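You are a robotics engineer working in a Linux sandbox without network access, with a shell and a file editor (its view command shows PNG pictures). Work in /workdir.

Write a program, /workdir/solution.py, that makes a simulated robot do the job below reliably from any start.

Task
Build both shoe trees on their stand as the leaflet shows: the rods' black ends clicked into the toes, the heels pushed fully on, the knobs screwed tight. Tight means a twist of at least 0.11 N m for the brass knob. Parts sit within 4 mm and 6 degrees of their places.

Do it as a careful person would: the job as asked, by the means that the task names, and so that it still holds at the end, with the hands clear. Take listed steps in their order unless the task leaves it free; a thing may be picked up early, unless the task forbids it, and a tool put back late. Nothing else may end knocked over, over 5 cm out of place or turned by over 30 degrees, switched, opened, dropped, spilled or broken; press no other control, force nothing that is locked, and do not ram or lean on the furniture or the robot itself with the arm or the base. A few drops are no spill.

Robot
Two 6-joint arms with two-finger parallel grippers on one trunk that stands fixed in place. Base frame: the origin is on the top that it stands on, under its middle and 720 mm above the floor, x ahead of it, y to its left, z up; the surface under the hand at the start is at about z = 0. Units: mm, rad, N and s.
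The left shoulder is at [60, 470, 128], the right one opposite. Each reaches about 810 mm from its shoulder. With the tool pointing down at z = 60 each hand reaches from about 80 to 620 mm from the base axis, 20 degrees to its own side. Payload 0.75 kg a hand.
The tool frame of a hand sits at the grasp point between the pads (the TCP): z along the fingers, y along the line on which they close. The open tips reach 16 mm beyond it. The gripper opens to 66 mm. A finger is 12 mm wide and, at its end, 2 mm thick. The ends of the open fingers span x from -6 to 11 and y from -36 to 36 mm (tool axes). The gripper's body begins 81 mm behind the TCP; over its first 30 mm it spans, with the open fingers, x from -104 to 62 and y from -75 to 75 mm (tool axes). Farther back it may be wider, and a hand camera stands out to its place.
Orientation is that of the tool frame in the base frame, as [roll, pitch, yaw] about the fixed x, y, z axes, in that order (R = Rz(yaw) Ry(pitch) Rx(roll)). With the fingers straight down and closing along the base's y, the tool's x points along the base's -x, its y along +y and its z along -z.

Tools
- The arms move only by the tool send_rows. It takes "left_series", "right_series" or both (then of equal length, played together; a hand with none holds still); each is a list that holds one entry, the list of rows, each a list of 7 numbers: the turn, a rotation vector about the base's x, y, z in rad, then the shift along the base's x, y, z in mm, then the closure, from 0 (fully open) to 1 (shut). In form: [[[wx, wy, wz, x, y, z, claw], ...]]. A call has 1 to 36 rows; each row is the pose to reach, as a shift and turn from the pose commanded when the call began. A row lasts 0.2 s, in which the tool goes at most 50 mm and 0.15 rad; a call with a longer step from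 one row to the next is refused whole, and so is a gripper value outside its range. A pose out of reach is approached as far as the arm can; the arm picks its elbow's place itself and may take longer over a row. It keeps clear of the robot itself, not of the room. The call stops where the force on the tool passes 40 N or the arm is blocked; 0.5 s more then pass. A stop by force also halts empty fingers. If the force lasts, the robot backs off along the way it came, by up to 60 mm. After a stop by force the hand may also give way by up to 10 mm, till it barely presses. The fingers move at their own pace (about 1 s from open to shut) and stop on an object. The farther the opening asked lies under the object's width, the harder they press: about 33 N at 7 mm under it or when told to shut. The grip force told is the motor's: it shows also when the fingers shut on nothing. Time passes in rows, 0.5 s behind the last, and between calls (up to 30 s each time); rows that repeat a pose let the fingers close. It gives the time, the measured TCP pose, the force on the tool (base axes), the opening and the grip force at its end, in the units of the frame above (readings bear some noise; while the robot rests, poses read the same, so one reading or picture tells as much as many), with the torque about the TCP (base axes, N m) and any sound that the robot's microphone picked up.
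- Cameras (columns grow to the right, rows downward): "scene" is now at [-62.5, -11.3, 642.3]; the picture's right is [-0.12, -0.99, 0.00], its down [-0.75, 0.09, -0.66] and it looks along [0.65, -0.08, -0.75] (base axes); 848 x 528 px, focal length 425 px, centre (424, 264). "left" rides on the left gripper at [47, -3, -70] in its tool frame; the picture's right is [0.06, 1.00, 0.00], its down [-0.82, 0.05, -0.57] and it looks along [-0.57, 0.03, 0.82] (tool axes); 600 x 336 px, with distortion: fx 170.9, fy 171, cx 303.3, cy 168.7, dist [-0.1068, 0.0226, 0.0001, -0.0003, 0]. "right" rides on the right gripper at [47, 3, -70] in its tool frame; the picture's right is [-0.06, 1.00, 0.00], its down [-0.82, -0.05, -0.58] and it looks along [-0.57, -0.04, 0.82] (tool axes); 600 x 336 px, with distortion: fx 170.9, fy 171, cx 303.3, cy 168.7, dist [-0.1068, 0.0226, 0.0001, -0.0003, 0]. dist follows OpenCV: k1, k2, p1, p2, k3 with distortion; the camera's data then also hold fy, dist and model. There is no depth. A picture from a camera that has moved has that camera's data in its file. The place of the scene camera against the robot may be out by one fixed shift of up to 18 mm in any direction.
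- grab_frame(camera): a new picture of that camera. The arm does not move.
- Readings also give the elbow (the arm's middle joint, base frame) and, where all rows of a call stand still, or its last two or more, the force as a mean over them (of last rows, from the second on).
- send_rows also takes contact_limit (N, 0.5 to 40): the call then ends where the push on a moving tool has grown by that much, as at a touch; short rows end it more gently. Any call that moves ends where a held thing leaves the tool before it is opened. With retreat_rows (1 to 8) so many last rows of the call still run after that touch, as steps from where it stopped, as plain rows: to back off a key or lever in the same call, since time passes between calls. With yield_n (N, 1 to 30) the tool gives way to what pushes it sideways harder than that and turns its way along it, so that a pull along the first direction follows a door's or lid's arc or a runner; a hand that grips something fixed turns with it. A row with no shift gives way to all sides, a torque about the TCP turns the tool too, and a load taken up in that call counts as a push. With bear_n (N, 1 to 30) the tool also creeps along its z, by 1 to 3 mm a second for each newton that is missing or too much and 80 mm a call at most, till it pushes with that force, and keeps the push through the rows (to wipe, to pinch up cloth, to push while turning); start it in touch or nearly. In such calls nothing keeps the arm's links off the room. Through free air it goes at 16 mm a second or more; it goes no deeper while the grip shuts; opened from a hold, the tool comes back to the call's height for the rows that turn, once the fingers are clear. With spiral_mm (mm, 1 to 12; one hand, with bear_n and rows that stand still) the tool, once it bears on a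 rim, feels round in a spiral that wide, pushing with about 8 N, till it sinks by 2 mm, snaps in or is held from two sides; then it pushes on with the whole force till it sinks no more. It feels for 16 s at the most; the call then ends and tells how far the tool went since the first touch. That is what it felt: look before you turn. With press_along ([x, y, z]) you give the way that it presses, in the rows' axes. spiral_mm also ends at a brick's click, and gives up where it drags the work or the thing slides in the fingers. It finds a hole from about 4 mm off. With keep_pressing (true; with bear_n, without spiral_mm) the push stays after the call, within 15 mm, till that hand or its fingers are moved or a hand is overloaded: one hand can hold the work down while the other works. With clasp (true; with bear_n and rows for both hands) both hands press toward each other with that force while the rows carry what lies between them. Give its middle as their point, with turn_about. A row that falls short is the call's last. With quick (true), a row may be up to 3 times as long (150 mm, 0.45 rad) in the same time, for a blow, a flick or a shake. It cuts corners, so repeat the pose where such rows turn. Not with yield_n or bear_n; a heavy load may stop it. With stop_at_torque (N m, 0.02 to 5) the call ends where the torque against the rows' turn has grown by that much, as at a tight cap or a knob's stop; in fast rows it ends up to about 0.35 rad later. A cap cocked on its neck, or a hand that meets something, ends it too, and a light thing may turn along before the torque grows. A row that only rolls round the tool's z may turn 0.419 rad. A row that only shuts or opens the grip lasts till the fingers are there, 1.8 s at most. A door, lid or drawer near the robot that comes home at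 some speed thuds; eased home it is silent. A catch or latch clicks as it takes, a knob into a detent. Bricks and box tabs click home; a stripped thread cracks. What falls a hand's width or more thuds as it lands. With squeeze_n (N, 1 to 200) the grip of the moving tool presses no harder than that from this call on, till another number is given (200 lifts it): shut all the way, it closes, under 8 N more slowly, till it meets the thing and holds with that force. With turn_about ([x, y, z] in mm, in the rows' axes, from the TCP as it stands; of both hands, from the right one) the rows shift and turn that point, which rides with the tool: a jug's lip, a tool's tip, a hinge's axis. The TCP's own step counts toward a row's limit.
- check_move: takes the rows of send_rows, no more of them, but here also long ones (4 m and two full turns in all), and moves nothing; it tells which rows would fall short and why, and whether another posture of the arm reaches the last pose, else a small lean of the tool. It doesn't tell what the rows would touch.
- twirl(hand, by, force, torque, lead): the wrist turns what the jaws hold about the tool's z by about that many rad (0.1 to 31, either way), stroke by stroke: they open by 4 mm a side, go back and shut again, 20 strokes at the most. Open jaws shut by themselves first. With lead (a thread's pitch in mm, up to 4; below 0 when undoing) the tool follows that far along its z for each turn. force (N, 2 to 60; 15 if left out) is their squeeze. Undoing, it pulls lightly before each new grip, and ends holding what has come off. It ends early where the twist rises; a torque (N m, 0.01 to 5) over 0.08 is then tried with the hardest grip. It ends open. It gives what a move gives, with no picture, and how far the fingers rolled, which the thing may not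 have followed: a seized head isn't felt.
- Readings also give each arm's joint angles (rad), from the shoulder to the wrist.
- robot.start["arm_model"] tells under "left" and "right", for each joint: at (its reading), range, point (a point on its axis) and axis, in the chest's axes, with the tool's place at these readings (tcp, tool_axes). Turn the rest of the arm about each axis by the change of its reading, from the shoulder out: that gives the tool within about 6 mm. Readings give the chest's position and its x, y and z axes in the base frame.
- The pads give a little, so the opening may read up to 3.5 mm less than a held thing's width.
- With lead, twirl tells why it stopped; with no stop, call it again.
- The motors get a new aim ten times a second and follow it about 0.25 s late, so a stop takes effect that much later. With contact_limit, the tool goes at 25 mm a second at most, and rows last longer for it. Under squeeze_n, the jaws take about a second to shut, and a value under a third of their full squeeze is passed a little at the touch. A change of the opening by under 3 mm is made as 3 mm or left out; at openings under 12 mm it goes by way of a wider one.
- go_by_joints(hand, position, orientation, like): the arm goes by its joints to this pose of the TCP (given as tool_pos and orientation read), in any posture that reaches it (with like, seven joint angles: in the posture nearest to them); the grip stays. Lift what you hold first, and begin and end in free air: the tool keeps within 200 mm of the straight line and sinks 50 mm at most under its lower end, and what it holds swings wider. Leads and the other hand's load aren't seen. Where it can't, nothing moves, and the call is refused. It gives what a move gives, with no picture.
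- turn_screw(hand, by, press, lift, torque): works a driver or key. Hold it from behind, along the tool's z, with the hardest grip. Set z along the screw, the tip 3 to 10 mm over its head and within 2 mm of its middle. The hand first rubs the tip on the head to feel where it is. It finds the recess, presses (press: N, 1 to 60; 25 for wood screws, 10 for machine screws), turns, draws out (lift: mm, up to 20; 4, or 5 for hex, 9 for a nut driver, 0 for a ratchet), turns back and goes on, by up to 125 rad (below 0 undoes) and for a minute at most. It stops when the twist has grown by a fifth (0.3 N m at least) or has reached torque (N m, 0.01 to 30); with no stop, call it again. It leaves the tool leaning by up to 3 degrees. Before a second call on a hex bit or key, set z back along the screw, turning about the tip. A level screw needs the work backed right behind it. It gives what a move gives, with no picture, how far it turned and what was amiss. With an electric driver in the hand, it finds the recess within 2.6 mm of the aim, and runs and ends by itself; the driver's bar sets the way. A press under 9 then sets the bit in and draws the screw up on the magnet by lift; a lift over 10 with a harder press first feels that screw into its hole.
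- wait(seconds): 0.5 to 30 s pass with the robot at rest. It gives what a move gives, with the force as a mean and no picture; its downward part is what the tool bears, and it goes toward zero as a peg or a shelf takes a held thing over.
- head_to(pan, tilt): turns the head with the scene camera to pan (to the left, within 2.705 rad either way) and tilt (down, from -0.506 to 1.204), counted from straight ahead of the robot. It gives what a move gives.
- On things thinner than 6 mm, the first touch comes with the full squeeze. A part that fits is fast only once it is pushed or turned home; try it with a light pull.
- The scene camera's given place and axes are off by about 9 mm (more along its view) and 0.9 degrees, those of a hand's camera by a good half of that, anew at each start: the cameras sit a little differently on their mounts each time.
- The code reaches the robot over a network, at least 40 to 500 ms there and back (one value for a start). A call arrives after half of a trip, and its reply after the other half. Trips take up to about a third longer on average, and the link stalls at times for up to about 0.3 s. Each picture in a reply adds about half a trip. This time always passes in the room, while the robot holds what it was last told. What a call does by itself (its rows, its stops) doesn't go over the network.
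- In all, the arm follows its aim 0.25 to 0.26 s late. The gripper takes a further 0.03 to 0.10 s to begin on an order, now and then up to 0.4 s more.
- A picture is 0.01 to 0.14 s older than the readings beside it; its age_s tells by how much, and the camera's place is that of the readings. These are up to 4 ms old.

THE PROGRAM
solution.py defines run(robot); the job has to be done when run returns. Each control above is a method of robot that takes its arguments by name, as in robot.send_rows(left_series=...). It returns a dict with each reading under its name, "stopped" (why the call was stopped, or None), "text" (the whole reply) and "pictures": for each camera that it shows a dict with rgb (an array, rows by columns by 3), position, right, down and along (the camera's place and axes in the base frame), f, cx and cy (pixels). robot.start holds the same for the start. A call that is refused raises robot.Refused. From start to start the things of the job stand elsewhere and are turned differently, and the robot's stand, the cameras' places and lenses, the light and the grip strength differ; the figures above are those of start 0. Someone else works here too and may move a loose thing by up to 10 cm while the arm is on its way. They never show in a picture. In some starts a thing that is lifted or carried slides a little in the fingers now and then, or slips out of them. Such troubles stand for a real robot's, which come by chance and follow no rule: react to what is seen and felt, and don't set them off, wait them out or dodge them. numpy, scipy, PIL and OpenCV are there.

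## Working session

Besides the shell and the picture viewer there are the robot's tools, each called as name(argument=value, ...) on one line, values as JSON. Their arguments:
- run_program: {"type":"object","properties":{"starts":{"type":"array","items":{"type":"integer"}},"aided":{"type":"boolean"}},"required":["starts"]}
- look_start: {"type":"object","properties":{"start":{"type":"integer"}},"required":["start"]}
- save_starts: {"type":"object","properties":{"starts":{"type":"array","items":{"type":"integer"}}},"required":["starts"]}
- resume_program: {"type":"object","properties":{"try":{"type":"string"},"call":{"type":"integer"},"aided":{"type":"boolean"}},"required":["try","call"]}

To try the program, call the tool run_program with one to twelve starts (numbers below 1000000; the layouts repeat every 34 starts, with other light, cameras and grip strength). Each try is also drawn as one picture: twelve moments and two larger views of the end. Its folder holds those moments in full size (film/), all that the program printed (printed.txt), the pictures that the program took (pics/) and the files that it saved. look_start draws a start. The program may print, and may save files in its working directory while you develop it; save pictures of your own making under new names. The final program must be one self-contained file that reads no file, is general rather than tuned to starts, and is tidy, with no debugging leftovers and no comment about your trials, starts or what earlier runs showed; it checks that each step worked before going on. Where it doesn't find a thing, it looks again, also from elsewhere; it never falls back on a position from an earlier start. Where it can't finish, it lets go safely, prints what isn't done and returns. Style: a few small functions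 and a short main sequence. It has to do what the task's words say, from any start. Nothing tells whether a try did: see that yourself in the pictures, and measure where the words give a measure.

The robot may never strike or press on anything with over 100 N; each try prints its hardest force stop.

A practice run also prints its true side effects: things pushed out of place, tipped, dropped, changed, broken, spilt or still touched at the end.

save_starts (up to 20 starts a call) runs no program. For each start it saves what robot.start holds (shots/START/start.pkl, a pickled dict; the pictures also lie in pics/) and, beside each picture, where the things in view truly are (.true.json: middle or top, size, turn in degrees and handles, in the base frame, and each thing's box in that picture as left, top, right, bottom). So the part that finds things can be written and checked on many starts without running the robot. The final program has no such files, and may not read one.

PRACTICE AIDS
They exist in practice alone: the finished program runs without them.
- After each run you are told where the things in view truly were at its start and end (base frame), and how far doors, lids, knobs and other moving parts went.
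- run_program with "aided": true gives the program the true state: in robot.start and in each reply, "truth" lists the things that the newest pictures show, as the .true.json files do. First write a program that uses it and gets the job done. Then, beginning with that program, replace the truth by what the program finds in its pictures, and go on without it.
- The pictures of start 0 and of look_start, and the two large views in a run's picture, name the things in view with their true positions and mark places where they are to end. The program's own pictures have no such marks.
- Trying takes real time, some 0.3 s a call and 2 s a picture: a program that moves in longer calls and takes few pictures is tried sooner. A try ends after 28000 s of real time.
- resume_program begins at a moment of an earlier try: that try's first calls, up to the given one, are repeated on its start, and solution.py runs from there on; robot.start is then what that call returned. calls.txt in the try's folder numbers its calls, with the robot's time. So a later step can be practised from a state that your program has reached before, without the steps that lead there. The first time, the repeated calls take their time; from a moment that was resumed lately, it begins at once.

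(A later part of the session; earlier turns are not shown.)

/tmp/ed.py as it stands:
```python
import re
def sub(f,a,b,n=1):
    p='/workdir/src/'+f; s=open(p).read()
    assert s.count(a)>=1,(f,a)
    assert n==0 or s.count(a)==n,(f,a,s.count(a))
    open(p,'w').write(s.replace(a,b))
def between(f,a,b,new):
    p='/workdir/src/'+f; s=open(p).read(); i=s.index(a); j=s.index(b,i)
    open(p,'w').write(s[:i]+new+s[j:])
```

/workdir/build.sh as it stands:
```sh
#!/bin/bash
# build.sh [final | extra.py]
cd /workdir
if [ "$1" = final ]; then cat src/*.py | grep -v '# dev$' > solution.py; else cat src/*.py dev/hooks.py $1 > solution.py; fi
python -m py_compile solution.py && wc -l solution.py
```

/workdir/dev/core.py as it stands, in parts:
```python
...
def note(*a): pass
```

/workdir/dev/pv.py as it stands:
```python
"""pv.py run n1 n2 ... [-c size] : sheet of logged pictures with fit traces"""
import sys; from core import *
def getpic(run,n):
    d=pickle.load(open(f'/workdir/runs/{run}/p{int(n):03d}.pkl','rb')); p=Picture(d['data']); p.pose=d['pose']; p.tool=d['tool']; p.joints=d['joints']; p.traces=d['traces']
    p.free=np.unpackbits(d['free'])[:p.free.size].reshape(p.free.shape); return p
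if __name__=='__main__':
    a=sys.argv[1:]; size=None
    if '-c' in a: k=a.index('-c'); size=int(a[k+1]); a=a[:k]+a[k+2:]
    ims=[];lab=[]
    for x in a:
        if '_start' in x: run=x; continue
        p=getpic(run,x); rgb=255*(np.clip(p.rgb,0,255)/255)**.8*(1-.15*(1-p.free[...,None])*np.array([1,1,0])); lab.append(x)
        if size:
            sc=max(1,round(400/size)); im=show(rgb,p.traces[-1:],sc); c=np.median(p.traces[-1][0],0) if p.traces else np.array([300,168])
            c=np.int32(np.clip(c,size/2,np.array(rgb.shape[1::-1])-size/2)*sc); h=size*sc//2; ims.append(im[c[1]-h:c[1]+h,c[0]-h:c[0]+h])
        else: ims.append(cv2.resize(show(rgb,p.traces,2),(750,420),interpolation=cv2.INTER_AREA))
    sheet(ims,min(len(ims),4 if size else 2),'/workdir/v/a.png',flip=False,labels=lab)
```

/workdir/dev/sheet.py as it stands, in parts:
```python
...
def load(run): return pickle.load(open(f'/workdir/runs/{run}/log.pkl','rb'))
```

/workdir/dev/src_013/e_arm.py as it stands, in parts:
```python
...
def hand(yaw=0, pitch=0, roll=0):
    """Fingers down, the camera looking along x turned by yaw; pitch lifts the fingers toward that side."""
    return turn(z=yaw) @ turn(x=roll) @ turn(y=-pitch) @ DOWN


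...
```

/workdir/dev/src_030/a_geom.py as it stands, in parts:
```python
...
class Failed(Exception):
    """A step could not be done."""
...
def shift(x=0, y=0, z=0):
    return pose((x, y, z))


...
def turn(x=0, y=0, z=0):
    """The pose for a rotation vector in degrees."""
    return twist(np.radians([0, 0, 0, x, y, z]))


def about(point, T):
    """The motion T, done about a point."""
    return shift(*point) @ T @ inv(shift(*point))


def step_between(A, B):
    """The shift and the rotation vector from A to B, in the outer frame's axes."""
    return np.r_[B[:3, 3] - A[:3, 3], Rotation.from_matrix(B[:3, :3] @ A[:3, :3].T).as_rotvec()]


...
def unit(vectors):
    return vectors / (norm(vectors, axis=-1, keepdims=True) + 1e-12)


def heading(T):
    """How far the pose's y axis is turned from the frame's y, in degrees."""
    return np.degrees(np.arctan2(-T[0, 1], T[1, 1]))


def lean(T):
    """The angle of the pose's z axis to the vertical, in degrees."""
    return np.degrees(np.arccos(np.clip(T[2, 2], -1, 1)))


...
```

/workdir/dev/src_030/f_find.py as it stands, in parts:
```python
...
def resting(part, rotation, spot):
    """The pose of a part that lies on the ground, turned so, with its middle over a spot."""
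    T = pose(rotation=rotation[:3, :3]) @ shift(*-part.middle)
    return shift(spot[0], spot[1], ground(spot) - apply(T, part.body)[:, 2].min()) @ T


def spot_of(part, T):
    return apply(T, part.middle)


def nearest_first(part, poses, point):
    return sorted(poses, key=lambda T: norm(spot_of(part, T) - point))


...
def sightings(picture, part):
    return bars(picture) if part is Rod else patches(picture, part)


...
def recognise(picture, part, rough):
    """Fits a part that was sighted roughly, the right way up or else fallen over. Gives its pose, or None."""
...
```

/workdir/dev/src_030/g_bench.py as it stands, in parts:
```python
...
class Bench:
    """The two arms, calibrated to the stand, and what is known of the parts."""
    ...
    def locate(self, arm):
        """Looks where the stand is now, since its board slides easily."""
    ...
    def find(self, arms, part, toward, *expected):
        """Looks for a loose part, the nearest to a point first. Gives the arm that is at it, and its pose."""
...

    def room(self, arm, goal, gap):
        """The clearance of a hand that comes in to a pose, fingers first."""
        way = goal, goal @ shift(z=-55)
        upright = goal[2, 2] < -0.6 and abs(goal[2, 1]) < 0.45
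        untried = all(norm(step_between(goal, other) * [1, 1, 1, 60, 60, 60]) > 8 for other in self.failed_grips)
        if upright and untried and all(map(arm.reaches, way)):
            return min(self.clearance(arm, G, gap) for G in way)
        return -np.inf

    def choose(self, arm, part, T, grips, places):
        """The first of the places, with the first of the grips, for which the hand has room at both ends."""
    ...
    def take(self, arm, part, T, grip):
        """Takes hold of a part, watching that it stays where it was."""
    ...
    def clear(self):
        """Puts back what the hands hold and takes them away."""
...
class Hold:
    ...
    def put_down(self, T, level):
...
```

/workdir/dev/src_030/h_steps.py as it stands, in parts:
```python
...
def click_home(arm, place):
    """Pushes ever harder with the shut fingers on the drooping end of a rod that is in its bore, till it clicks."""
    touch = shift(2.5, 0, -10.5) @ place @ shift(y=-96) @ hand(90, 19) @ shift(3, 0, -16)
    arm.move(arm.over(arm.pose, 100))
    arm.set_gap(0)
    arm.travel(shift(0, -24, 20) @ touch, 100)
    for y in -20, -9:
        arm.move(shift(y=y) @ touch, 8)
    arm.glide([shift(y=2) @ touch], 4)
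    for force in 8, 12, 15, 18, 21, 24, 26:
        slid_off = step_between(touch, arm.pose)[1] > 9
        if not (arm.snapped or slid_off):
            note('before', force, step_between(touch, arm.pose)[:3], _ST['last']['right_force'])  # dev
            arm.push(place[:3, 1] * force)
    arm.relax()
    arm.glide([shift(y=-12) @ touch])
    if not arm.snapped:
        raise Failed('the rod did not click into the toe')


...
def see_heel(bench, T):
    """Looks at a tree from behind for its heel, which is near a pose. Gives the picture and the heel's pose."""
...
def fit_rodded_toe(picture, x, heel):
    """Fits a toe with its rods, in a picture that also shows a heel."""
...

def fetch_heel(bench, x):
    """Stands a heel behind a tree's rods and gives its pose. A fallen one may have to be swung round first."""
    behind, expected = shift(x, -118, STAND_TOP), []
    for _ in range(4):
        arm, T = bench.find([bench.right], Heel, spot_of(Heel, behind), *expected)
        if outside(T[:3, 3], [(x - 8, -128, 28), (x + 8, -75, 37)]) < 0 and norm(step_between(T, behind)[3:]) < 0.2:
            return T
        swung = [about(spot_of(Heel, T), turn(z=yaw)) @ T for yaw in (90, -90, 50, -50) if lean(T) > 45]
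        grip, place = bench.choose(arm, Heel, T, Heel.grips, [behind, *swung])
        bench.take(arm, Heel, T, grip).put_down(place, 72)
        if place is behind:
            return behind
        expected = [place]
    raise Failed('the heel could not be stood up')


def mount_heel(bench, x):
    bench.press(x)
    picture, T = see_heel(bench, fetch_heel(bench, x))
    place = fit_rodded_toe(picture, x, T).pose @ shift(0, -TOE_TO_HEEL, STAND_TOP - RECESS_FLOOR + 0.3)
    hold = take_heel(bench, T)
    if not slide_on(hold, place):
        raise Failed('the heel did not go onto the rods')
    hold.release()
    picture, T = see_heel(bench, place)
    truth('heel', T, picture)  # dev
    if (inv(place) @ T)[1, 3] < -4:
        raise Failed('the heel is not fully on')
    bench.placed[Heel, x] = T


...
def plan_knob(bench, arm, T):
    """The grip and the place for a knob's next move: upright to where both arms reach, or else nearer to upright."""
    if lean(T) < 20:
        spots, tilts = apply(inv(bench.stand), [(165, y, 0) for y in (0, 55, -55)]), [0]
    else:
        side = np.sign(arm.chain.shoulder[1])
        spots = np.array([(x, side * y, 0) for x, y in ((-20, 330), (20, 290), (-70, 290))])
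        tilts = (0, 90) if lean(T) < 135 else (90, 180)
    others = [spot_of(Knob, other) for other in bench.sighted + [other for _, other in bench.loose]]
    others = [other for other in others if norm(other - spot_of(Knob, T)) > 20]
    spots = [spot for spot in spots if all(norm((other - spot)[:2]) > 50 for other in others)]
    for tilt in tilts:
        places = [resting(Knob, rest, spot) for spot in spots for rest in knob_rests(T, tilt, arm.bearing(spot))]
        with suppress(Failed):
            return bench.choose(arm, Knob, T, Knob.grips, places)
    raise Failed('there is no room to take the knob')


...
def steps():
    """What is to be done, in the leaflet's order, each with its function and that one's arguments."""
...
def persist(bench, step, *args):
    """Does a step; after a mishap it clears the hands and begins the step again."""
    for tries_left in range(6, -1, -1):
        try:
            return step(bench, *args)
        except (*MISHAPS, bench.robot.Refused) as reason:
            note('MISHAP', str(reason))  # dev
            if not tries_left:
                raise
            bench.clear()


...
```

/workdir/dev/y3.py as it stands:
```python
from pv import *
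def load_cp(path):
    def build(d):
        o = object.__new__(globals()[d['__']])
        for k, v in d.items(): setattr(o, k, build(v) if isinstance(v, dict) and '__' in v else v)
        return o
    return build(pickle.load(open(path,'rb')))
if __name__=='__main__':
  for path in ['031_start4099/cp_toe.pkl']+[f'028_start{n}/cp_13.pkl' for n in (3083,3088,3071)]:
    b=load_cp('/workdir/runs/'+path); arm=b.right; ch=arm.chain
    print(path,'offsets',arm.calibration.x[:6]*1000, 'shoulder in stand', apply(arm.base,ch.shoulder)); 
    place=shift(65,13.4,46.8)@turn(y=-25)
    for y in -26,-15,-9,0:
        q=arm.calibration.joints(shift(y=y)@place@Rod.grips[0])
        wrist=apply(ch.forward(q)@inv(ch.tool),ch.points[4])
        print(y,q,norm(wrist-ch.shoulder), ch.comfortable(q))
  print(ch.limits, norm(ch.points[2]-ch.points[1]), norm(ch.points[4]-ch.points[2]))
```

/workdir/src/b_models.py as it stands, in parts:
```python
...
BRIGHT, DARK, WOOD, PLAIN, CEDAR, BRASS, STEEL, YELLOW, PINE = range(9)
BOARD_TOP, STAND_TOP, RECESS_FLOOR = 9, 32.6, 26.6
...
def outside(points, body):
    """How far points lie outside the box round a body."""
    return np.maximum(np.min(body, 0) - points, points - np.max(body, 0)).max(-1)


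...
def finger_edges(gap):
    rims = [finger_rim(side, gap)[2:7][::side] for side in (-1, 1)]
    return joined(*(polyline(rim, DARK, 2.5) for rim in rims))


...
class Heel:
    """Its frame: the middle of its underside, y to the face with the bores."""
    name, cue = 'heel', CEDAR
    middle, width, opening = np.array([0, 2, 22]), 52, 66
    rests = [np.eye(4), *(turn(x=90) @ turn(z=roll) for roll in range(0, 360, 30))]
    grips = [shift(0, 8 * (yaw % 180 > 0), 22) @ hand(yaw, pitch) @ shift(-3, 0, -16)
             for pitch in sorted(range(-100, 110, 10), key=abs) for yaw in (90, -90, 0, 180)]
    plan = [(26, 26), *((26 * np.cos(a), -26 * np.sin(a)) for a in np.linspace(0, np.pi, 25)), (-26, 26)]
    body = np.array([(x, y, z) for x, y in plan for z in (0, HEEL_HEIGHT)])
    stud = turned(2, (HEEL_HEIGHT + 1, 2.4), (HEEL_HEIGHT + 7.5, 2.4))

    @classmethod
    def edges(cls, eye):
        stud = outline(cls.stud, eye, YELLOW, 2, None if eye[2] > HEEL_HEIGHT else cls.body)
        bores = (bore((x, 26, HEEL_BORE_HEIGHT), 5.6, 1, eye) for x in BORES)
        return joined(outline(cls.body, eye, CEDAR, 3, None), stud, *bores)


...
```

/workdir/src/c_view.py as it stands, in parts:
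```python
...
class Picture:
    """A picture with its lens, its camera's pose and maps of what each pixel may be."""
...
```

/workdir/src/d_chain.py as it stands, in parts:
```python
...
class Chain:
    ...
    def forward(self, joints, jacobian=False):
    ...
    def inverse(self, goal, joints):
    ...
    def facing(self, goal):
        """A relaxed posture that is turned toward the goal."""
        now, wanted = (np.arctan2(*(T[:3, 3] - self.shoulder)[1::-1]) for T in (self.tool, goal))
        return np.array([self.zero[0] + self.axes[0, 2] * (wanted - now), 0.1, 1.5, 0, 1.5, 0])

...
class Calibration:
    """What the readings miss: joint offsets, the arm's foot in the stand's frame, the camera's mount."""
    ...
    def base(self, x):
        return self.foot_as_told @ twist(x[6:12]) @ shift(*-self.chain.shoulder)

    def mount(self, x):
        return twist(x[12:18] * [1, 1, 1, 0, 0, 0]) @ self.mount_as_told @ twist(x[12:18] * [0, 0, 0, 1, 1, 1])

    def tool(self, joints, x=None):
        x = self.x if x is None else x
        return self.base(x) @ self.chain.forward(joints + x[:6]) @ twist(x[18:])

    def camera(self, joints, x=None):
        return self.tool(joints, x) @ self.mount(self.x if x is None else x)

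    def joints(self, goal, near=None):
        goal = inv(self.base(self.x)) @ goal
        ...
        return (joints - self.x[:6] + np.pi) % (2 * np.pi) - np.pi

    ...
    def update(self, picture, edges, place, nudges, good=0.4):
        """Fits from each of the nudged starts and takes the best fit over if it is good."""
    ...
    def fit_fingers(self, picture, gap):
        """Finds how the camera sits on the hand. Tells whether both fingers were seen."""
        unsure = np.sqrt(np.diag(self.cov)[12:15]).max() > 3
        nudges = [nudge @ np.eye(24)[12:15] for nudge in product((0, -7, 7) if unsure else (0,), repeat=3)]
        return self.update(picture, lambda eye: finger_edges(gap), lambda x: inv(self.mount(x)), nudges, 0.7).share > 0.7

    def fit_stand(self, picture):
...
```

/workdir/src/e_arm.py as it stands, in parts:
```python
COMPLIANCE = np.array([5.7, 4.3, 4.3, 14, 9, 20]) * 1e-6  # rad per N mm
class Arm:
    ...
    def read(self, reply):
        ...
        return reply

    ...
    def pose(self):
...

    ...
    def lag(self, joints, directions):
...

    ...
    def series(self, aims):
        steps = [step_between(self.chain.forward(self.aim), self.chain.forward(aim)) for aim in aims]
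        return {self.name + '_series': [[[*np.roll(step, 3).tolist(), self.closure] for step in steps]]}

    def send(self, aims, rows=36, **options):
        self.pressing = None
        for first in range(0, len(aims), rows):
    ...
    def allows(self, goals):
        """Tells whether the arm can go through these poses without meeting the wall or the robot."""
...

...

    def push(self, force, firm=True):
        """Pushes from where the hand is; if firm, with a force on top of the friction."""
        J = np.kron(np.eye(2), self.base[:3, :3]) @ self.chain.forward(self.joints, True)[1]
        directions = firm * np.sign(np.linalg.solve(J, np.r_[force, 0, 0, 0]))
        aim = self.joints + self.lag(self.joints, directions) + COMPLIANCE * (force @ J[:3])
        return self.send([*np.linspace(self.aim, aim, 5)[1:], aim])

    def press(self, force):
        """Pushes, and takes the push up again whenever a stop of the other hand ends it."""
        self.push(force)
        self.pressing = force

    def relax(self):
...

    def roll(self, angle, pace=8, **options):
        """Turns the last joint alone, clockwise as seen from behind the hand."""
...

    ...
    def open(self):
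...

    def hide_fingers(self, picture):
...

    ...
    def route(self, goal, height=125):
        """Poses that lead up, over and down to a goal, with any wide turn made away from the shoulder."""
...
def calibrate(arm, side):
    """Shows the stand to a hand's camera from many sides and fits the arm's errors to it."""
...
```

```bash
cd /workdir; cat > /tmp/w/ck.py <<'E'
import re,glob,numpy as np
np.set_printoptions(precision=1,suppress=True,linewidth=200)
seqs=[]
for f in sorted(glob.glob('runs/02[68]_start*/log.txt')):
    for l in open(f):
        m=re.search(r'> fit_rod +(-?\d+) (-?\d+)',l)
        if m: x=int(m.group(1))+int(m.group(2))
        m=re.search(r'ROD Fit\(([\d.]+) n\d+ <(\S+) (\S+) (\S+) \| h(\S+) z\(\S+ (\S+)',l)
        if m: rod=[float(g) for g in m.groups()]
        m=re.search(r'before (\d+) \[([^\]]*)\] \[([^\]]*)\]',l)
        if m:
            if m.group(1)=='8': seqs.append((f[14:18],x,rod,[]))
            seqs[-1][3].append([float(v) for v in (m.group(2)+' '+m.group(3)).split()])
for x in 65,35,-35,-65:
    S=[s for s in seqs if s[1]==x and s[0]!='3071']
    print('x',x,'n',len(S),'first',np.mean([s[3][0][:3] for s in S],0),'sd',np.std([s[3][0][:3] for s in S],0),'step',np.mean([np.subtract(b,a)[:3] for s in S for a,b in zip(s[3],s[3][1:])],0),'h',np.mean([s[2][4] for s in S]).round(1),np.std([s[2][4] for s in S]).round(1),'droop',np.mean([s[2][5] for s in S]).round(1),np.std([s[2][5] for s in S]).round(1))
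for s in seqs:
    if len(s[3])>=4: print(s[0],s[1],'h',s[2][4],'droop',s[2][5],*[np.array(v[:3]) for v in s[3][:6]])
E
python /tmp/w/ck.py
```

```text
x 65 n 23 first [ 1.4 -0.1  0.7] sd [1.  0.6 0.6] step [0.7 0.9 0.2] h 0.9 0.5 droop -5.2 0.5
x 35 n 23 first [ 1.6 -0.6  0.6] sd [0.8 0.6 0.6] step [0.7 0.6 0.3] h 0.6 0.9 droop -2.4 2.7
x -35 n 23 first [1.1 0.6 0.9] sd [0.7 0.6 0.6] step [0.7 0.7 0.1] h 1.0 0.4 droop -5.2 0.3
x -65 n 22 first [ 1.5 -0.2  0.9] sd [0.6 0.8 0.6] step [0.6 0.6 0.1] h 0.4 0.6 droop -3.7 2.3
1034 35 h -0.4 droop -6.1 [ 1.1 -0.2  0.3] [2.2 0.4 0.4] [2.8 0.9 0.8] [3.6 1.7 1.3]
1040 35 h -0.1 droop -5.9 [ 1.2 -0.8  0.6] [ 2.4 -0.3  0.5] [2.7 0.7 1. ] [3.  1.2 1.3]
1041 35 h 0.2 droop -5.0 [ 1.3 -0.5  0.7] [ 1.8 -0.2  0.9] [3.1 0.4 1.4] [3.9 0.9 2. ]
1042 -65 h 0.0 droop -3.6 [ 2.  -2.2  0.4] [ 2.1 -1.7  0.5] [ 2.3 -0.9  0.5] [ 2.6 -0.3  0.6] [4.  0.4 1.8]
1044 35 h -1.0 droop -5.0 [ 1.  -0.8  0. ] [ 1.3 -0.5  0.2] [1.8 0.2 0.8] [2.7 0.9 1.5]
1046 35 h 1.7 droop 2.0 [ 1.  -1.   0.4] [ 1.2 -0.6  0.4] [2.7 1.1 2.4] [3.3 2.5 2.6]
1046 -65 h 0.8 droop -3.9 [ 2.  -0.   1.1] [2.2 0.5 1.1] [2.6 1.  1. ] [3.6 1.8 1.2] [5.6 1.9 2.4]
1050 35 h 1.5 droop 1.3 [0.1 0.1 0.9] [-0.1  0.6  0.8] [0.6 1.  0.9] [0.8 1.5 1.3]
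1051 35 h 0.6 droop -1.5 [ 2.  -0.2  0.5] [2.9 0.2 0.4] [3.4 0.6 0.5] [4.2 1.1 1. ]
1051 -65 h 0.0 droop -6.0 [ 2.6 -0.3  0.9] [3.  0.4 1. ] [4.1 1.  0.9] [4.8 1.7 1. ] [6.3 1.9 2.5]
3062 35 h 0.4 droop -4.9 [ 1.4 -0.2  1. ] [ 2.1 -0.   0.9] [2.4 0.4 1. ] [3.4 1.1 1.3]
3062 -35 h 1.0 droop -5.2 [ 2.3 -1.2  1.1] [ 3.  -0.4  1.1] [4.  0.4 1.4] [5.4 1.  1.7] [5.7 1.3 2.1]
3068 35 h 2.3 droop 1.9 [ 3.7 -1.4  0.3] [ 4.7 -1.2  0.5] [ 6.2 -0.7  0.7] [ 6.6 -0.3  0.6]
3071 65 h 1.3 droop -4.5 [ 4.1 -3.5  0.3] [ 5.7 -2.8  0.5] [ 6.5 -2.4  0.9] [ 7.4 -1.9  1.2] [ 8.3 -1.2  1.2] [ 9.1 -0.3  1.5]
3071 65 h 0.7 droop -6.0 [ 4.6 -4.8  0.4] [ 5.6 -4.7  0.6] [ 6.7 -4.   0.5] [ 8.2 -3.2  0.7] [ 1.8 16.6  8. ] [-7.6 40.2 17.3]
3071 65 h 0.1 droop -5.9 [ 4.2 -4.7  0.2] [ 4.7 -4.   0.5] [ 6.5 -3.1  0.9] [ 7.9 -2.6  0.7] [ 9.8 -1.5  0.7] [ 0.5 23.2 10.7]
3071 65 h 0.9 droop -6.0 [ 3.8 -5.   0.4] [ 4.9 -4.3  0.5] [ 6.4 -3.2  0.5] [ 8.1 -2.3  1.1] [ 0.  19.1  9.7] [-11.4  46.   19.3]
3071 65 h 1.3 droop -6.8 [ 4.1 -4.9  0.1] [ 4.9 -4.4  0.4] [ 6.3 -3.9  0.2] [ 7.2 -3.6  0.5] [ 8.2 -2.8  1.1] [ 9.3 -1.5  1.3]
3080 -65 h -0.1 droop -4.8 [ 1.  -1.1  0.5] [ 1.2 -0.6  0.6] [ 1.  -0.1  0.5] [1.4 0.4 0.5]
3083 35 h 0.2 droop -2.6 [1.5 0.5 0.4] [1.8 1.1 0.5] [2.6 1.7 0.8] [4.1 2.5 1.4]
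3088 35 h -0.3 droop -5.8 [ 1.7 -0.8 -0. ] [ 2.3 -0.3 -0. ] [ 2.8 -0.   0.4] [3.9 0.9 1.2]
3092 35 h -0.5 droop -5.4 [ 2.6 -1.5  0.9] [ 3.1 -1.   1. ] [ 4.2 -0.4  0.7] [5.  0.4 1.3] [5.7 1.2 1.7] [7.  1.5 2.8]
3093 35 h 1.8 droop -0.9 [ 1.   1.2 -0.3] [1.1 1.3 0. ] [2.3 2.  0.3] [3.4 2.5 0.3]
```

```bash
cd /workdir/dev; cat > y9.py <<'E'
from y3 import *
import json,os,sys
from PIL import Image
def replay_final(start, cp, old=False):
    global run,names,arm,cal,b,ch,mount
    run=f'/workdir/runs/030_start{start}/pics/'; names=sorted((f[:-4] for f in os.listdir(run) if f.endswith('.png')),key=lambda n:int(n.split('_')[0]))
    b=load_cp(cp); arm=b.right; ch=arm.chain; mount=arm.calibration.mount_as_told
    T=fit_stand(pic([n for n in names if 'scene' in n][1])); b.stand=stand=shift(*T[:2,3])@turn(z=heading(T))
    cal=arm.calibration=Calibration(ch,mount,stand); rights=[n for n in names if 'right' in n]; ps=[]
    for n in rights[2:12]:
        p=look(n,66,False)
        if len(ps)<3:
            if old: print('old fingers',round(cal.update(p,lambda eye: finger_edges(66),lambda x: inv(cal.mount(x)),[0]).share,2),end=' ')
            else: cal.fit_fingers(p,66)
        arm.hide_fingers(p); p.free[cv2.dilate(p.maps[...,CEDAR],np.ones((5,5)))>.7]=0; cal.fit_stand(p); ps.append(p)
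    cal.cov*=9; print(start,[round(float(cal.fit_stand(p).share),2) for p in ps],cal.x[:6]*1000,cal.x[12:15]); return rights
def pic(n):
    d=json.load(open(run+n+'.json')); d['rgb']=np.array(Image.open(run+n+'.png').convert('RGB')); return Picture(d)
def look(n,gap,masked=True):
    p=pic(n); G=p.pose@inv(mount); q=ch.inverse(G,ch.facing(G)); q=(q+np.pi)%(2*np.pi)-np.pi
    p.joints,p.tool,p.pose=q,cal.tool(q),cal.camera(q); arm.gap=gap; arm.joints=q
    if masked: arm.hide_fingers(p)
    return p
if __name__=='__main__':
    replay_final(4107,'/workdir/runs/031_start4081/cp_cal.pkl',True)
    rights=replay_final(4081,'/workdir/runs/031_start4081/cp_cal.pkl',True)
    b.left.other,b.right.other=b.right,b.left; b.placed={}; b.loose=[]; b.failed_grips=[]
    print(rights[-12:])
    for n in rights[-3:]:
        p=look(n,66); near=nearest_first(Heel,sightings(p,Heel),(-170,-360,20))
        if not near: continue
        T=recognise(p,Heel,near[0]); print(n,'q',arm.joints,'heel',None if T is None else (T[:3,3],round(heading(T)),round(lean(T))))
        if T is None: continue
        pitches=[(yaw,pitch) for pitch in sorted(range(-100,110,10),key=abs) for yaw in (90,-90,0,180)]
        for (yaw,pitch),g in zip(pitches,Heel.grips):
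            r=b.room(arm,T@g,66)
            if r>-3 and n==rights[-1]: print('  ',yaw,pitch,round(r),np.round(b.room(arm,shift(-50,-118,STAND_TOP)@g,66)),cal.joints(T@g),cal.joints(T@g@shift(z=-55)))
E
python y9.py
```

```text
old fingers 0.91 old fingers 0.99 old fingers 0.96 4107 [0.89, 0.91, 0.97, 0.93, 0.92, 0.91, 0.89, 0.9, 0.89, 0.9] [ -2.5    9.66  -2.88  42.31 -39.9    1.08] [-5.41  2.37  0.58]
old fingers 0.86 old fingers 0.99 old fingers 0.92 4081 [0.94, 0.96, 0.99, 0.94, 0.95, 0.94, 0.9, 0.93, 0.96, 0.92] [  0.04   5.42   9.72  44.   -26.22 -65.31] [-0.29 -2.09  6.74]
['635_right', '648_right', '699_right', '712_right', '753_right', '767_right', '814_right', '828_right', '866_right', '880_right', '920_right', '934_right']
880_right q [ 0.44 -0.53  2.42 -0.03  1.28 -2.49] heel (array([-167.97, -357.89,    4.03]), -13, 11)
920_right q [ 0.91  0.33  1.26 -0.04  1.55 -0.62] heel (array([ 49.33, -78.82,  32.6 ]), 1, 0)
934_right q [ 0.45 -0.53  2.42 -0.04  1.27 -2.48] heel (array([-168.89, -357.49,    3.46]), -14, 10)
   0 -10 44 41.0 [ 0.62 -0.52  2.72 -0.    0.93  0.89] [ 0.61 -0.66  2.59 -0.01  1.21  0.89]
   180 10 44 41.0 [ 0.66 -0.53  2.74 -0.01  0.94 -2.22] [ 0.64 -0.68  2.6  -0.01  1.21 -2.22]
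   90 -20 34 38.0 [ 1.06 -0.24  2.58 -0.31  1.1  -0.03] [ 1.12 -0.33  2.44 -0.27  1.33 -0.04]
   -90 -20 32 38.0 [ 0.39 -0.88  2.95  0.29  0.75  2.01] [ 0.15 -1.13  2.83  0.28  1.18  1.9 ]
   0 -20 42 38.0 [ 0.46 -0.39  2.65  0.13  1.02  0.64] [ 0.41 -0.5   2.52  0.1   1.27  0.65]
   90 20 34 39.0 [ 0.45 -0.86  2.94  0.26  0.73 -1.05] [ 0.26 -1.12  2.82  0.25  1.15 -1.14]
   180 20 42 39.0 [ 0.48 -0.41  2.67  0.13  1.02 -2.48] [ 0.43 -0.52  2.53  0.1   1.28 -2.47]
   90 -30 31 34.0 [ 1.09 -0.08  2.48 -0.32  1.22  0.02] [ 1.14 -0.15  2.34 -0.28  1.43  0.  ]
   -90 -30 29 34.0 [-0.12 -0.87  3.02  0.67  0.91  1.26] [-0.64 -1.07  2.89  0.53  1.46  1.06]
   0 -30 33 34.0 [ 0.35 -0.24  2.58  0.2   1.12  0.48] [ 0.29 -0.33  2.44  0.17  1.35  0.49]
   90 30 31 36.0 [-0.03 -0.88  3.01  0.66  0.88 -1.78] [-0.55 -1.09  2.89  0.54  1.44 -1.99]
   180 30 40 36.0 [ 0.36 -0.27  2.59  0.21  1.13 -2.64] [ 0.3  -0.35  2.45  0.17  1.36 -2.64]
   90 -40 24 -inf [ 1.11  0.07  2.39 -0.32  1.34  0.05] [ 1.15  0.03  2.24 -0.28  1.53  0.03]
   0 -40 29 28.0 [ 0.27 -0.09  2.51  0.25  1.22  0.38] [ 0.21 -0.15  2.36  0.2   1.44  0.39]
   180 -40 4 30.0 [ 1.95 -0.16  2.87 -0.82  1.16 -0.28] [ 2.17 -0.27  2.74 -0.61  1.41 -0.34]
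   0 40 26 32.0 [ 1.92 -0.2   2.87 -0.83  1.17  2.83] [ 2.15 -0.31  2.75 -0.62  1.43  2.77]
   180 40 31 32.0 [ 0.28 -0.12  2.52  0.25  1.23 -2.75] [ 0.22 -0.18  2.37  0.21  1.45 -2.74]
   90 -50 -1 -inf [ 1.11  0.21  2.31 -0.32  1.45  0.07] [ 1.16  0.2   2.14 -0.29  1.64  0.05]
   0 -50 20 2.0 [0.21 0.06 2.43 0.27 1.33 0.3 ] [0.16 0.02 2.27 0.23 1.53 0.32]
   180 50 28 23.0 [ 0.22  0.03  2.44  0.28  1.34 -2.83] [ 0.16 -0.    2.29  0.23  1.54 -2.81]
   180 60 15 -inf [ 0.18  0.18  2.37  0.29  1.45 -2.88] [ 0.13  0.17  2.2   0.25  1.63 -2.86]
```

```bash
cd /workdir; python - <<'E'
exec(open('/tmp/ed.py').read())
sub('e_arm.py','''        steps = [step_between(self.chain.forward(self.aim), self.chain.forward(aim)) for aim in aims]
''','''        steps = [step_between(self.chain.forward(self.aim), self.chain.forward(aim)) for aim in aims]
        for before, step in zip(steps, steps[1:]):
            if before[3:] @ step[3:] < -4:  # the turn has gone past half a circle
                step[3:] -= 2 * np.pi * unit(step[3:])
''')
between('e_arm.py','    def push(self, force, firm=True):','    def press(self, force):','''    def push(self, force, firm=True, start=None):
        """Pushes from where the hand is, or from a pose close by; if firm, with a force on top of the friction."""
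        joints = self.joints if start is None else self.calibration.joints(start, self.joints)
        J = np.kron(np.eye(2), self.base[:3, :3]) @ self.chain.forward(joints, True)[1]
        directions = firm * np.sign(np.linalg.solve(J, np.r_[force, 0, 0, 0]))
        aim = joints + self.lag(joints, directions) + COMPLIANCE * (force @ J[:3])
        return self.send([*np.linspace(self.aim, aim, 5)[1:], aim])

''')
sub('h_steps.py','''        slid_off = step_between(touch, arm.pose)[1] > 9
        if not (arm.snapped or slid_off):
''','''        aside, ahead, up = step_between(touch, arm.pose)[:3]
        slid_off = ahead > 9
        if not (arm.snapped or slid_off):
''')
sub('h_steps.py','''            arm.push(place[:3, 1] * force)
    arm.relax()
''','''            arm.push(place[:3, 1] * force, start=shift(-aside / 2, 0, -up / 2) @ arm.pose)
    arm.relax()
''')
sub('g_bench.py','''    def room(self, arm, goal, gap):''','''    def vacant(self, part, T, spots, apart):
        """The spots to put a part at that lie so far apart from the other things that were seen."""
        others = [spot_of(part, other) for other in self.sighted + [other for _, other in self.loose]]
        others = [other for other in others if norm(other - spot_of(part, T)) > 20]
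        return [spot for spot in spots if all(norm((other - spot)[:2]) > apart for other in others)]

    def room(self, arm, goal, gap):''')
between('h_steps.py','    others = [spot_of(Knob, other)','    for tilt in tilts:','''    spots = bench.vacant(Knob, T, spots, 50)
''')
between('h_steps.py','def fetch_heel(bench, x):','    place = fit_rodded_toe(picture, x, T).pose','''def plan_heel(bench, T, behind):
    """The grip and the place for a heel's next move: onto the stand, or else upright onto the board, or swung round."""
    spots = bench.vacant(Heel, T, [(20, -355, 0), (-55, -355, 0), (90, -355, 0)], 80)
    on_board = [resting(Heel, turn(z=yaw), spot) for spot in spots for yaw in (0, 45, -45, 90, -90, 135, -135, 180)]
    swung = [about(spot_of(Heel, T), turn(z=yaw)) @ T for yaw in (90, -90, 50, -50)]
    for places in ([behind], on_board) if lean(T) < 45 else (on_board, [behind], swung):
        with suppress(Failed):
            return bench.choose(bench.right, Heel, T, Heel.grips, places)
    raise Failed('there is no room to take the heel')


def fetch_heel(bench, x):
    """Stands a heel behind a tree's rods and gives its pose."""
    behind, expected = shift(x, -118, STAND_TOP), []
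    for _ in range(4):
        arm, T = bench.find([bench.right], Heel, spot_of(Heel, behind), *expected)
        if outside(T[:3, 3], [(x - 8, -128, 28), (x + 8, -75, 37)]) < 0 and norm(step_between(T, behind)[3:]) < 0.2:
            return T
        grip, place = plan_heel(bench, T, behind)
        bench.take(arm, Heel, T, grip).put_down(place, 72)
        if place is behind:
            return behind
        expected = [place]
    raise Failed('the heel could not be stood up')


def mount_heel(bench, x):
    bench.clear()
    bench.locate(bench.right)
    T = fetch_heel(bench, x)
    bench.press(x)
    picture, T = see_heel(bench, T)
''')
sub('b_models.py','''    grips = [shift(0, 8 * (yaw % 180 > 0), 22) @ hand(yaw, pitch) @ shift(-3, 0, -16)
''','''    grips = [shift(0, 8 * (yaw % 180 > 0), 22) @ hand(yaw, pitch) @ shift(-3, 0, -16 if abs(pitch) < 35 else -8)
''')
sub('h_steps.py','for tries_left in range(6, -1, -1):','for tries_left in range(9, -1, -1):')
sub('d_chain.py','''        return self.update(picture, lambda eye: finger_edges(gap), lambda x: inv(self.mount(x)), nudges, 0.7).share > 0.7
''','''        fit = self.update(picture, lambda eye: finger_edges(gap), lambda x: inv(self.mount(x)), nudges, 0.7)
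        return fit.share > 0.7
''')
E
git diff --no-index dev/src_030 src | grep '^[+-]' | head -120; grep -h 'choose  right Heel' runs/02[68]_start*/log.txt | sed 's/.*-> \[\(<[^>]*>\).*/\1/' | sed 's/<.*|//' | sort | uniq -c
```

```text
      3  h-0.0 z(-10.0 0.0 -)>
      1  h-0.0 z(-20.0 0.0 -)>
      1  h-0.0 z(0.0 0.0 -)>
      2  h-90.0 z(-0.0 10.0 -)>
      1  h-90.0 z(-0.0 20.0 -)>
     12  h-90.0 z(0.0 -0.0 -)>
      1  h180.0 z(10.0 -0.0 -)>
      1  h90.0 z(-0.0 -10.0 -)>
     28  h90.0 z(0.0 0.0 -)>
      4  h90.0 z(0.0 30.0 -)>bash: git: command not found
```

```bash
cd /workdir; python - <<'E'
exec(open('/tmp/ed.py').read())
sub('h_steps.py','[(20, -355, 0), (-55, -355, 0), (90, -355, 0)]','[(20, -355, 0), (-55, -355, 0), (90, -355, 0), (60, -470, 0)]')
E
cat > dev/y10.py <<'E'
def dev_run(robot):
    bench = Bench(robot); arm = bench.right
    bench.clear(); calibrate(bench.right, -1); bench.clear(); bench.locate(bench.right)
    for x in (62, -62): bench.placed[Toe, x] = shift(x, 200, 9)
    _find = Bench.find
    def find(self, *a):
        if _ST['t'] > 560: raise KeyError('time')
        return _find(self, *a)
    Bench.find = find
    behind = shift(-50, -118, STAND_TOP)
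    def topple(bench, k):
        arm, T = bench.find([bench.right], Heel, (-150, -330, 0) if k == 0 else spot_of(Heel, behind))
        if k == 0:
            for yaw, pitch in (0, -20), (0, -30), (90, -20), (180, 20), (-90, 20):
                G = T @ shift(0, 8 * (yaw % 180 > 0), 22) @ hand(yaw, pitch) @ shift(-3, 0, -16)
                note('MAP', yaw, pitch, str(np.round(arm.calibration.joints(G) - arm.joints, 2)), arm.allows([*arm.route(G @ shift(z=-55)), G]))
        rest = [turn(y=90), turn(y=-90)] if k != 1 else [turn(x=-90)]
        spot = [(-190, -190, 0), (20, -190, 0), (100, -330, 0)][k]
        yaws = np.roll(np.arange(10, 360, 40), 4 * int(robot.start['right_tool_pos'][0] * 10 % 2) + 2 * k)
        places = [resting(Heel, turn(z=yaw) @ r, spot) for yaw in yaws for r in rest]
        grip, place = bench.choose(arm, Heel, T, Heel.grips, places)
        bench.take(arm, Heel, T, grip).put_down(place, 72); bench.clear()
        return place
    for k in range(3):
        place = persist(bench, topple, k)
        note('======== RECOVER', k, place)
        persist(bench, fetch_heel, -50); bench.clear()
        note('======== DONE', k)
    print('ok')
E
./build.sh dev/y10.py
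```

```text
1997 solution.py
```

run_program(starts=[4081,4107])

```text
start 4081: the program ran to its end; ended at 575 s after 269 calls; force stops 0; side effects: none; picture: runs/032_start4081/film.png
truly, at the start (base frame, mm): cedar toe piece middle [288.0, 232.0, 35.0], turned -5.0 degrees; cedar heel piece middle [177.0, -384.0, 31.0], turned -105.0 degrees; cedar toe piece middle [402.0, 232.0, 35.0], turned 5.0 degrees; cedar heel piece middle [268.0, -422.0, 35.0], turned -90.0 degrees; steel rod middle [271.0, -267.0, 23.0], turned 0.0 degrees; steel rod middle [321.0, -267.0, 23.0], turned 0.0 degrees; brass knob middle [260.0, 334.0, 20.0], turned -172.0 degrees; steel rod middle [371.0, -267.0, 23.0], turned 0.0 degrees; steel rod middle [421.0, -267.0, 23.0], turned 0.0 degrees; brass knob middle [440.0, 338.0, 20.0], turned -80.0 degrees; leaflet middle [619.0, -410.0, 133.0], turned -90.0 degrees; shoe tree stand middle [345.0, -25.0, 29.0], turned -90.0 degrees; grey work board middle [345.0, -25.0, 12.0], turned -90.0 degrees; leaflet middle [609.0, 354.0, 133.0], turned -88.0 degrees; yellow football shirt middle [627.0, -15.0, 35.0], its own corners (two of the hem, then the upper outer ends) [[546.0, -10.0, 2.0], [622.0, 8.0, 1.0], [643.0, -113.0, 1.0], [566.0, 58.0, 3.0]], the middle of its top edge [719.0, -68.0, 2.0], 17% lying open
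truly, at the end (base frame, mm): cedar toe piece middle [288.0, 232.0, 35.0], turned -5.0 degrees; cedar heel piece middle [177.0, -384.0, 31.0], turned -105.0 degrees; cedar toe piece middle [402.0, 232.0, 35.0], turned 5.0 degrees; cedar heel piece middle [296.0, -144.0, 58.0], turned -90.0 degrees; steel rod middle [271.0, -267.0, 23.0], turned 0.0 degrees; steel rod middle [321.0, -267.0, 23.0], turned 0.0 degrees; brass knob middle [260.0, 334.0, 20.0], turned -172.0 degrees; steel rod middle [370.0, -268.0, 23.0], turned -1.0 degrees; steel rod middle [421.0, -267.0, 23.0], turned 0.0 degrees; brass knob middle [440.0, 338.0, 20.0], turned -81.0 degrees; shoe tree stand middle [345.0, -25.0, 29.0], turned -90.0 degrees; grey work board middle [345.0, -25.0, 12.0], turned -90.0 degrees; leaflet middle [609.0, 354.0, 133.0], turned -88.0 degrees; leaflet middle [619.0, -410.0, 133.0], turned -90.0 degrees
, *args)
  File "solution.py", line 1980, in topple
    arm, T = bench.find([bench.right], Heel, (-150, -330, 0) if k == 0 else spot_of(Heel, behind))
             ~~~~~~~~~~^^^^^^^^^^^^^^^^^^^^^^^^^^^^^^^^^^^^^^^^^^^^^^^^^^^^^^^^^^^^^^^^^^^^^^^^^^^
  File "solution.py", line 1975, in find
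    if _ST['t'] > 560: raise KeyError('time')
                       ^^^^^^^^^^^^^^^^^^^^^^
KeyError: 'time'

start 4107: the program ran to its end; ended at 512 s after 189 calls; force stops 0; side effects: none; picture: runs/032_start4107/film.png
truly, at the start (base frame, mm): cedar toe piece middle [288.0, 232.0, 35.0], turned -5.0 degrees; cedar heel piece middle [275.0, -430.0, 35.0], turned -84.0 degrees; cedar toe piece middle [402.0, 232.0, 35.0], turned 5.0 degrees; cedar heel piece middle [173.0, -311.0, 30.0], turned -126.0 degrees; steel rod middle [271.0, -267.0, 23.0], turned 0.0 degrees; steel rod middle [321.0, -267.0, 23.0], turned 0.0 degrees; brass knob middle [484.0, 357.0, 20.0], turned -138.0 degrees; steel rod middle [371.0, -267.0, 23.0], turned 0.0 degrees; steel rod middle [421.0, -267.0, 23.0], turned 0.0 degrees; brass knob middle [502.0, 90.0, 11.0], turned 161.0 degrees; shoe tree stand middle [345.0, -25.0, 29.0], turned -90.0 degrees; grey work board middle [345.0, -25.0, 12.0], turned -90.0 degrees; leaflet middle [619.0, 360.0, 133.0], turned -90.0 degrees; yellow football shirt middle [627.0, -15.0, 35.0], its own corners (two of the hem, then the upper outer ends) [[546.0, -10.0, 2.0], [622.0, 8.0, 1.0], [643.0, -113.0, 1.0], [566.0, 58.0, 3.0]], the middle of its top edge [719.0, -68.0, 2.0], 17% lying open
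truly, at the end (base frame, mm): cedar toe piece middle [288.0, 232.0, 35.0], turned -5.0 degrees; cedar heel piece middle [275.0, -430.0, 35.0], turned -84.0 degrees; cedar toe piece middle [402.0, 232.0, 35.0], turned 5.0 degrees; cedar heel piece middle [300.0, -208.0, 35.0], turned -15.0 degrees; steel rod middle [272.0, -266.0, 25.0], turned 7.0 degrees; steel rod middle [317.0, -265.0, 25.0], turned -12.0 degrees; brass knob middle [484.0, 357.0, 20.0], turned -138.0 degrees; steel rod middle [371.0, -267.0, 23.0], turned 0.0 degrees; steel rod middle [421.0, -267.0, 23.0], turned 0.0 degrees; brass knob middle [502.0, 90.0, 11.0], turned 161.0 degrees; leaflet middle [619.0, -410.0, 133.0], turned -90.0 degrees; shoe tree stand middle [345.0, -25.0, 29.0], turned -90.0 degrees; leaflet middle [619.0, 360.0, 133.0], turned -90.0 degrees; grey work board middle [345.0, -25.0, 12.0], turned -90.0 degrees
", line 1989, in topple
    grip, place = bench.choose(arm, Heel, T, Heel.grips, places)
                  ~~~~~~~~~~~~^^^^^^^^^^^^^^^^^^^^^^^^^^^^^^^^^^
  File "solution.py", line 1861, in w
    try: r = fn(*a, **k)
             ~~^^^^^^^^^
  File "solution.py", line 1204, in choose
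    raise Failed(f'there is no room to take the {part.name}')
<run_path>.Failed: there is no room to take the heel
```

```bash
cd /workdir; for s in 4081 4107; do echo == $s; grep -E 'MAP|=====|!|choose|find ->|put down|set_gap right 0|MISHAP|fit_fingers' runs/032_start$s/log.txt | sed 's/\[<0\.0 8.*\] \[<.*\] ->/ ->/; s/\[<0.0 8[^]]*\]//' | cut -c1-200 | head -70; done
```

```text
== 4081
12 19s  fit_fingers  pic3 66.00 -> True
15 29s  fit_fingers  pic4 66.00 -> True
18 36s  fit_fingers  pic5 66.00 -> True
50 119s find -> [right <-163.7 -359.6 4.7 | h-15.6 z(-9.9 0.4 +)>]
51 119s MAP 0 -20 [ 0.   0.1  0.2  0.2 -0.2  3.1] False
52 119s MAP 0 -30 [-0.1  0.3  0.2  0.2 -0.1  3. ] False
53 119s MAP 90 -20 [ 0.6  0.3  0.2 -0.3 -0.2  2.5] True
54 119s MAP 180 20 [ 0.   0.1  0.2  0.2 -0.2  0. ] False
55 119s MAP -90 20 [ 0.6  0.2  0.2 -0.3 -0.2  5.6] False
62 119s     ! there is no room to take the heel
62 119s MISHAP there is no room to take the heel
71 148s find -> [right <-75.2 -396.9 9.0 | h0.6 z(0.0 0.0 +)>]
72 148s MAP 0 -20 [-0.1  0.6 -0.2  0.1 -0.1  0.1] True
73 148s MAP 0 -30 [-0.1  0.7 -0.3  0.1  0.1  0.1] True
74 148s MAP 90 -20 [ 0.3  0.5 -0.  -0.3 -0.2 -0.8] True
75 148s MAP 180 20 [-0.1  0.6 -0.2  0.1 -0.1 -3. ] True
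76 148s MAP -90 20 [ 0.3  0.5 -0.  -0.3 -0.2  2.3] True
77 148s choose  right Heel <-75.2 -396.9 9.0 | h0.6 z(0.0 0.0 +)> [<0.0 11.0 38.0 | h90.0 z(0.0 0.0 -)> <0.0 5.0 38.0 | h-90.0 z(0.0 -0.0 -)> <3.0 0.0 38.0 | h-0.0 z(0.0 0.0 -)> <-3.0 0.0 38.0 | h180.
89 171s  set_gap right 0 ->  gap 50.80 N 30.70
101 198s put down <-167.8 -186.1 27.7 | h10.8 z(-79.2 -10.8 -)>
107 219s ======== RECOVER 0 <-168.0 -188.1 26.0 | h10.0 z(-80.0 -10.0 +)>
113 226s find -> [right <-167.9 -184.8 25.1 | h10.6 z(-79.4 -10.6 -)>]
114 226s choose  right Heel <-167.9 -184.8 25.1 | h10.6 z(-79.4 -10.6 -)> [<0.0 11.0 38.0 | h90.0 z(0.0 0.0 -)> <0.0 5.0 38.0 | h-90.0 z(0.0 -0.0 -)> <3.0 0.0 38.0 | h-0.0 z(0.0 0.0 -)> <-3.0 0.0 38.0
126 263s  set_gap right 0 ->  gap 50.70 N 30.90
137 290s put down <19.8 -357.2 9.2 | h0.1 z(0.3 -0.0 +)>
146 313s find -> [right <23.5 -357.0 9.0 | h1.5 z(-0.0 0.0 +)>]
147 313s choose  right Heel <23.5 -357.0 9.0 | h1.5 z(-0.0 0.0 +)> [<0.0 11.0 38.0 | h90.0 z(0.0 0.0 -)> <0.0 5.0 38.0 | h-90.0 z(0.0 -0.0 -)> <3.0 0.0 38.0 | h-0.0 z(0.0 0.0 -)> <-3.0 0.0 38.0 | h180
158 335s  set_gap right 0 ->  gap 50.90 N 30.80
167 349s put down <-49.9 -118.4 31.7 | h0.1 z(-0.1 -0.0 +)>
171 359s ======== DONE 0
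176 365s find -> [right <-49.6 -119.0 32.5 | h0.0 z(-0.0 -0.1 +)>]
177 365s choose  right Heel <-49.6 -119.0 32.5 | h0.0 z(-0.0 -0.1 +)> [<0.0 11.0 38.0 | h90.0 z(0.0 0.0 -)> <0.0 5.0 38.0 | h-90.0 z(0.0 -0.0 -)> <3.0 0.0 38.0 | h-0.0 z(0.0 0.0 -)> <-3.0 0.0 38.0 | h
189 393s  set_gap right 0 ->  gap 50.90 N 31.40
200 420s put down <25.3 -163.6 42.4 | h-46.8 z(-9.7 -80.2 -)>
206 441s ======== RECOVER 1 <23.8 -168.3 35.0 | h170.0 z(-10.0 -80.0 +)>
211 446s find -> [right <27.3 -158.8 32.9 | h166.9 z(-8.2 -64.9 +)>]
212 446s choose  right Heel <27.3 -158.8 32.9 | h166.9 z(-8.2 -64.9 +)> [<0.0 11.0 38.0 | h90.0 z(0.0 0.0 -)> <0.0 5.0 38.0 | h-90.0 z(0.0 -0.0 -)> <3.0 0.0 38.0 | h-0.0 z(0.0 0.0 -)> <-3.0 0.0 38.0 |
224 485s  set_gap right 0 ->  gap 51.30 N 31.00
235 514s put down <20.1 -356.6 9.4 | h0.1 z(-0.0 -0.3 +)>
243 529s find -> [right <21.2 -356.7 9.0 | h1.3 z(-0.0 0.1 +)>]
244 529s choose  right Heel <21.2 -356.7 9.0 | h1.3 z(-0.0 0.1 +)> [<0.0 11.0 38.0 | h90.0 z(0.0 0.0 -)> <0.0 5.0 38.0 | h-90.0 z(0.0 -0.0 -)> <3.0 0.0 38.0 | h-0.0 z(0.0 0.0 -)> <-3.0 0.0 38.0 | h180
256 550s  set_gap right 0 ->  gap 51.10 N 30.60
265 565s put down <-49.3 -118.5 32.1 | h-0.0 z(-0.3 0.0 +)>
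269 575s ======== DONE 1
== 4107
12 22s  fit_fingers  pic3 66.10 -> True
15 32s  fit_fingers  pic4 66.10 -> True
18 40s  fit_fingers  pic5 66.10 -> True
49 126s find -> [right <-166.7 -284.9 5.3 | h-36.1 z(-10.6 -0.7 +)>]
50 126s MAP 0 -20 [-0.   0.2  0.1  0.3 -0.4  2. ] True
51 126s MAP 0 -30 [-0.2  0.3  0.1  0.5 -0.3  1.8] True
52 126s MAP 90 -20 [ 0.3  0.5 -0.1 -0.1 -0.1  1.2] True
53 126s MAP 180 20 [ 0.   0.2  0.1  0.3 -0.4 -1.1] True
54 126s MAP -90 20 [ 0.3  0.5 -0.1 -0.1 -0.1 -1.9] True
55 126s choose  right Heel <-166.7 -284.9 5.3 | h-36.1 z(-10.6 -0.7 +)> [<0.0 11.0 38.0 | h90.0 z(0.0 0.0 -)> <0.0 5.0 38.0 | h-90.0 z(0.0 -0.0 -)> <3.0 0.0 38.0 | h-0.0 z(0.0 0.0 -)> <-3.0 0.0 38.0 |
68 162s  set_gap right 0 ->  gap 51.00 N 25.00
80 192s put down <-167.0 -187.7 26.1 | h10.2 z(-79.8 -10.2 -)>
86 212s ======== RECOVER 0 <-168.0 -188.1 26.0 | h10.0 z(-80.0 -10.0 +)>
92 221s find -> [right <-191.1 -185.3 0.1 | h-81.3 z(-0.0 -0.0 +)>]
93 221s choose  right Heel <-191.1 -185.3 0.1 | h-81.3 z(-0.0 -0.0 +)> [<0.0 11.0 38.0 | h90.0 z(0.0 0.0 -)> <0.0 5.0 38.0 | h-90.0 z(0.0 -0.0 -)> <3.0 0.0 38.0 | h-0.0 z(0.0 0.0 -)> <-3.0 0.0 38.0 | 
105 258s  set_gap right 0 ->  gap 51.00 N 25.00
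115 289s put down <-49.0 -116.9 37.8 | h-0.8 z(0.5 -0.8 +)>
121 313s ======== DONE 0
126 319s find -> [right <-51.0 -207.1 35.0 | h75.3 z(14.8 75.2 +)>]
126 319s     ! there is no room to take the heel
126 319s MISHAP there is no room to take the heel
133 345s find -> [right <-69.1 -405.0 9.1 | h6.2 z(-0.0 0.0 +)>]
133 345s     ! there is no room to take the heel
133 345s MISHAP there is no room to take the heel
140 361s find -> [right <-51.6 -207.5 35.0 | h75.0 z(15.0 75.0 +)>]
140 361s     ! there is no room to take the heel
140 361s MISHAP there is no room to take the heel
147 387s find -> [right <-69.3 -405.2 9.1 | h6.3 z(-0.0 0.0 +)>]
147 387s     ! there is no room to take the heel
147 387s MISHAP there is no room to take the heel
154 402s find -> [right <-51.2 -207.4 34.9 | h75.1 z(14.9 75.1 +)>]
154 402s     ! there is no room to take the heel
154 402s MISHAP there is no room to take the heel
161 428s find -> [right <-69.2 -405.1 9.0 | h6.3 z(-0.0 0.0 +)>]
161 428s     ! there is no room to take the heel
161 428s MISHAP there is no room to take the heel
168 443s find -> [right <-51.5 -206.9 35.0 | h75.2 z(14.8 75.2 +)>]
168 443s     ! there is no room to take the heel
168 443s MISHAP there is no room to take the heel
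175 469s find -> [right <-69.4 -404.9 9.0 | h6.4 z(-0.0 0.0 +)>]
175 469s     ! there is no room to take the heel
175 469s MISHAP there is no room to take the heel
182 485s find -> [right <-51.6 -206.8 34.9 | h75.3 z(14.7 75.3 +)>]
182 485s     ! there is no room to take the heel
182 485s MISHAP there is no room to take the heel
189 511s find -> [right <-69.1 -405.0 9.1 | h6.4 z(-0.0 0.0 +)>]
189 511s     ! there is no room to take the heel
189 511s MISHAP there is no room to take the heel
    grip, place = bench.choose(arm, Heel, T, Heel.grips, places)
  File "solution.py", line 1204, in choose
```

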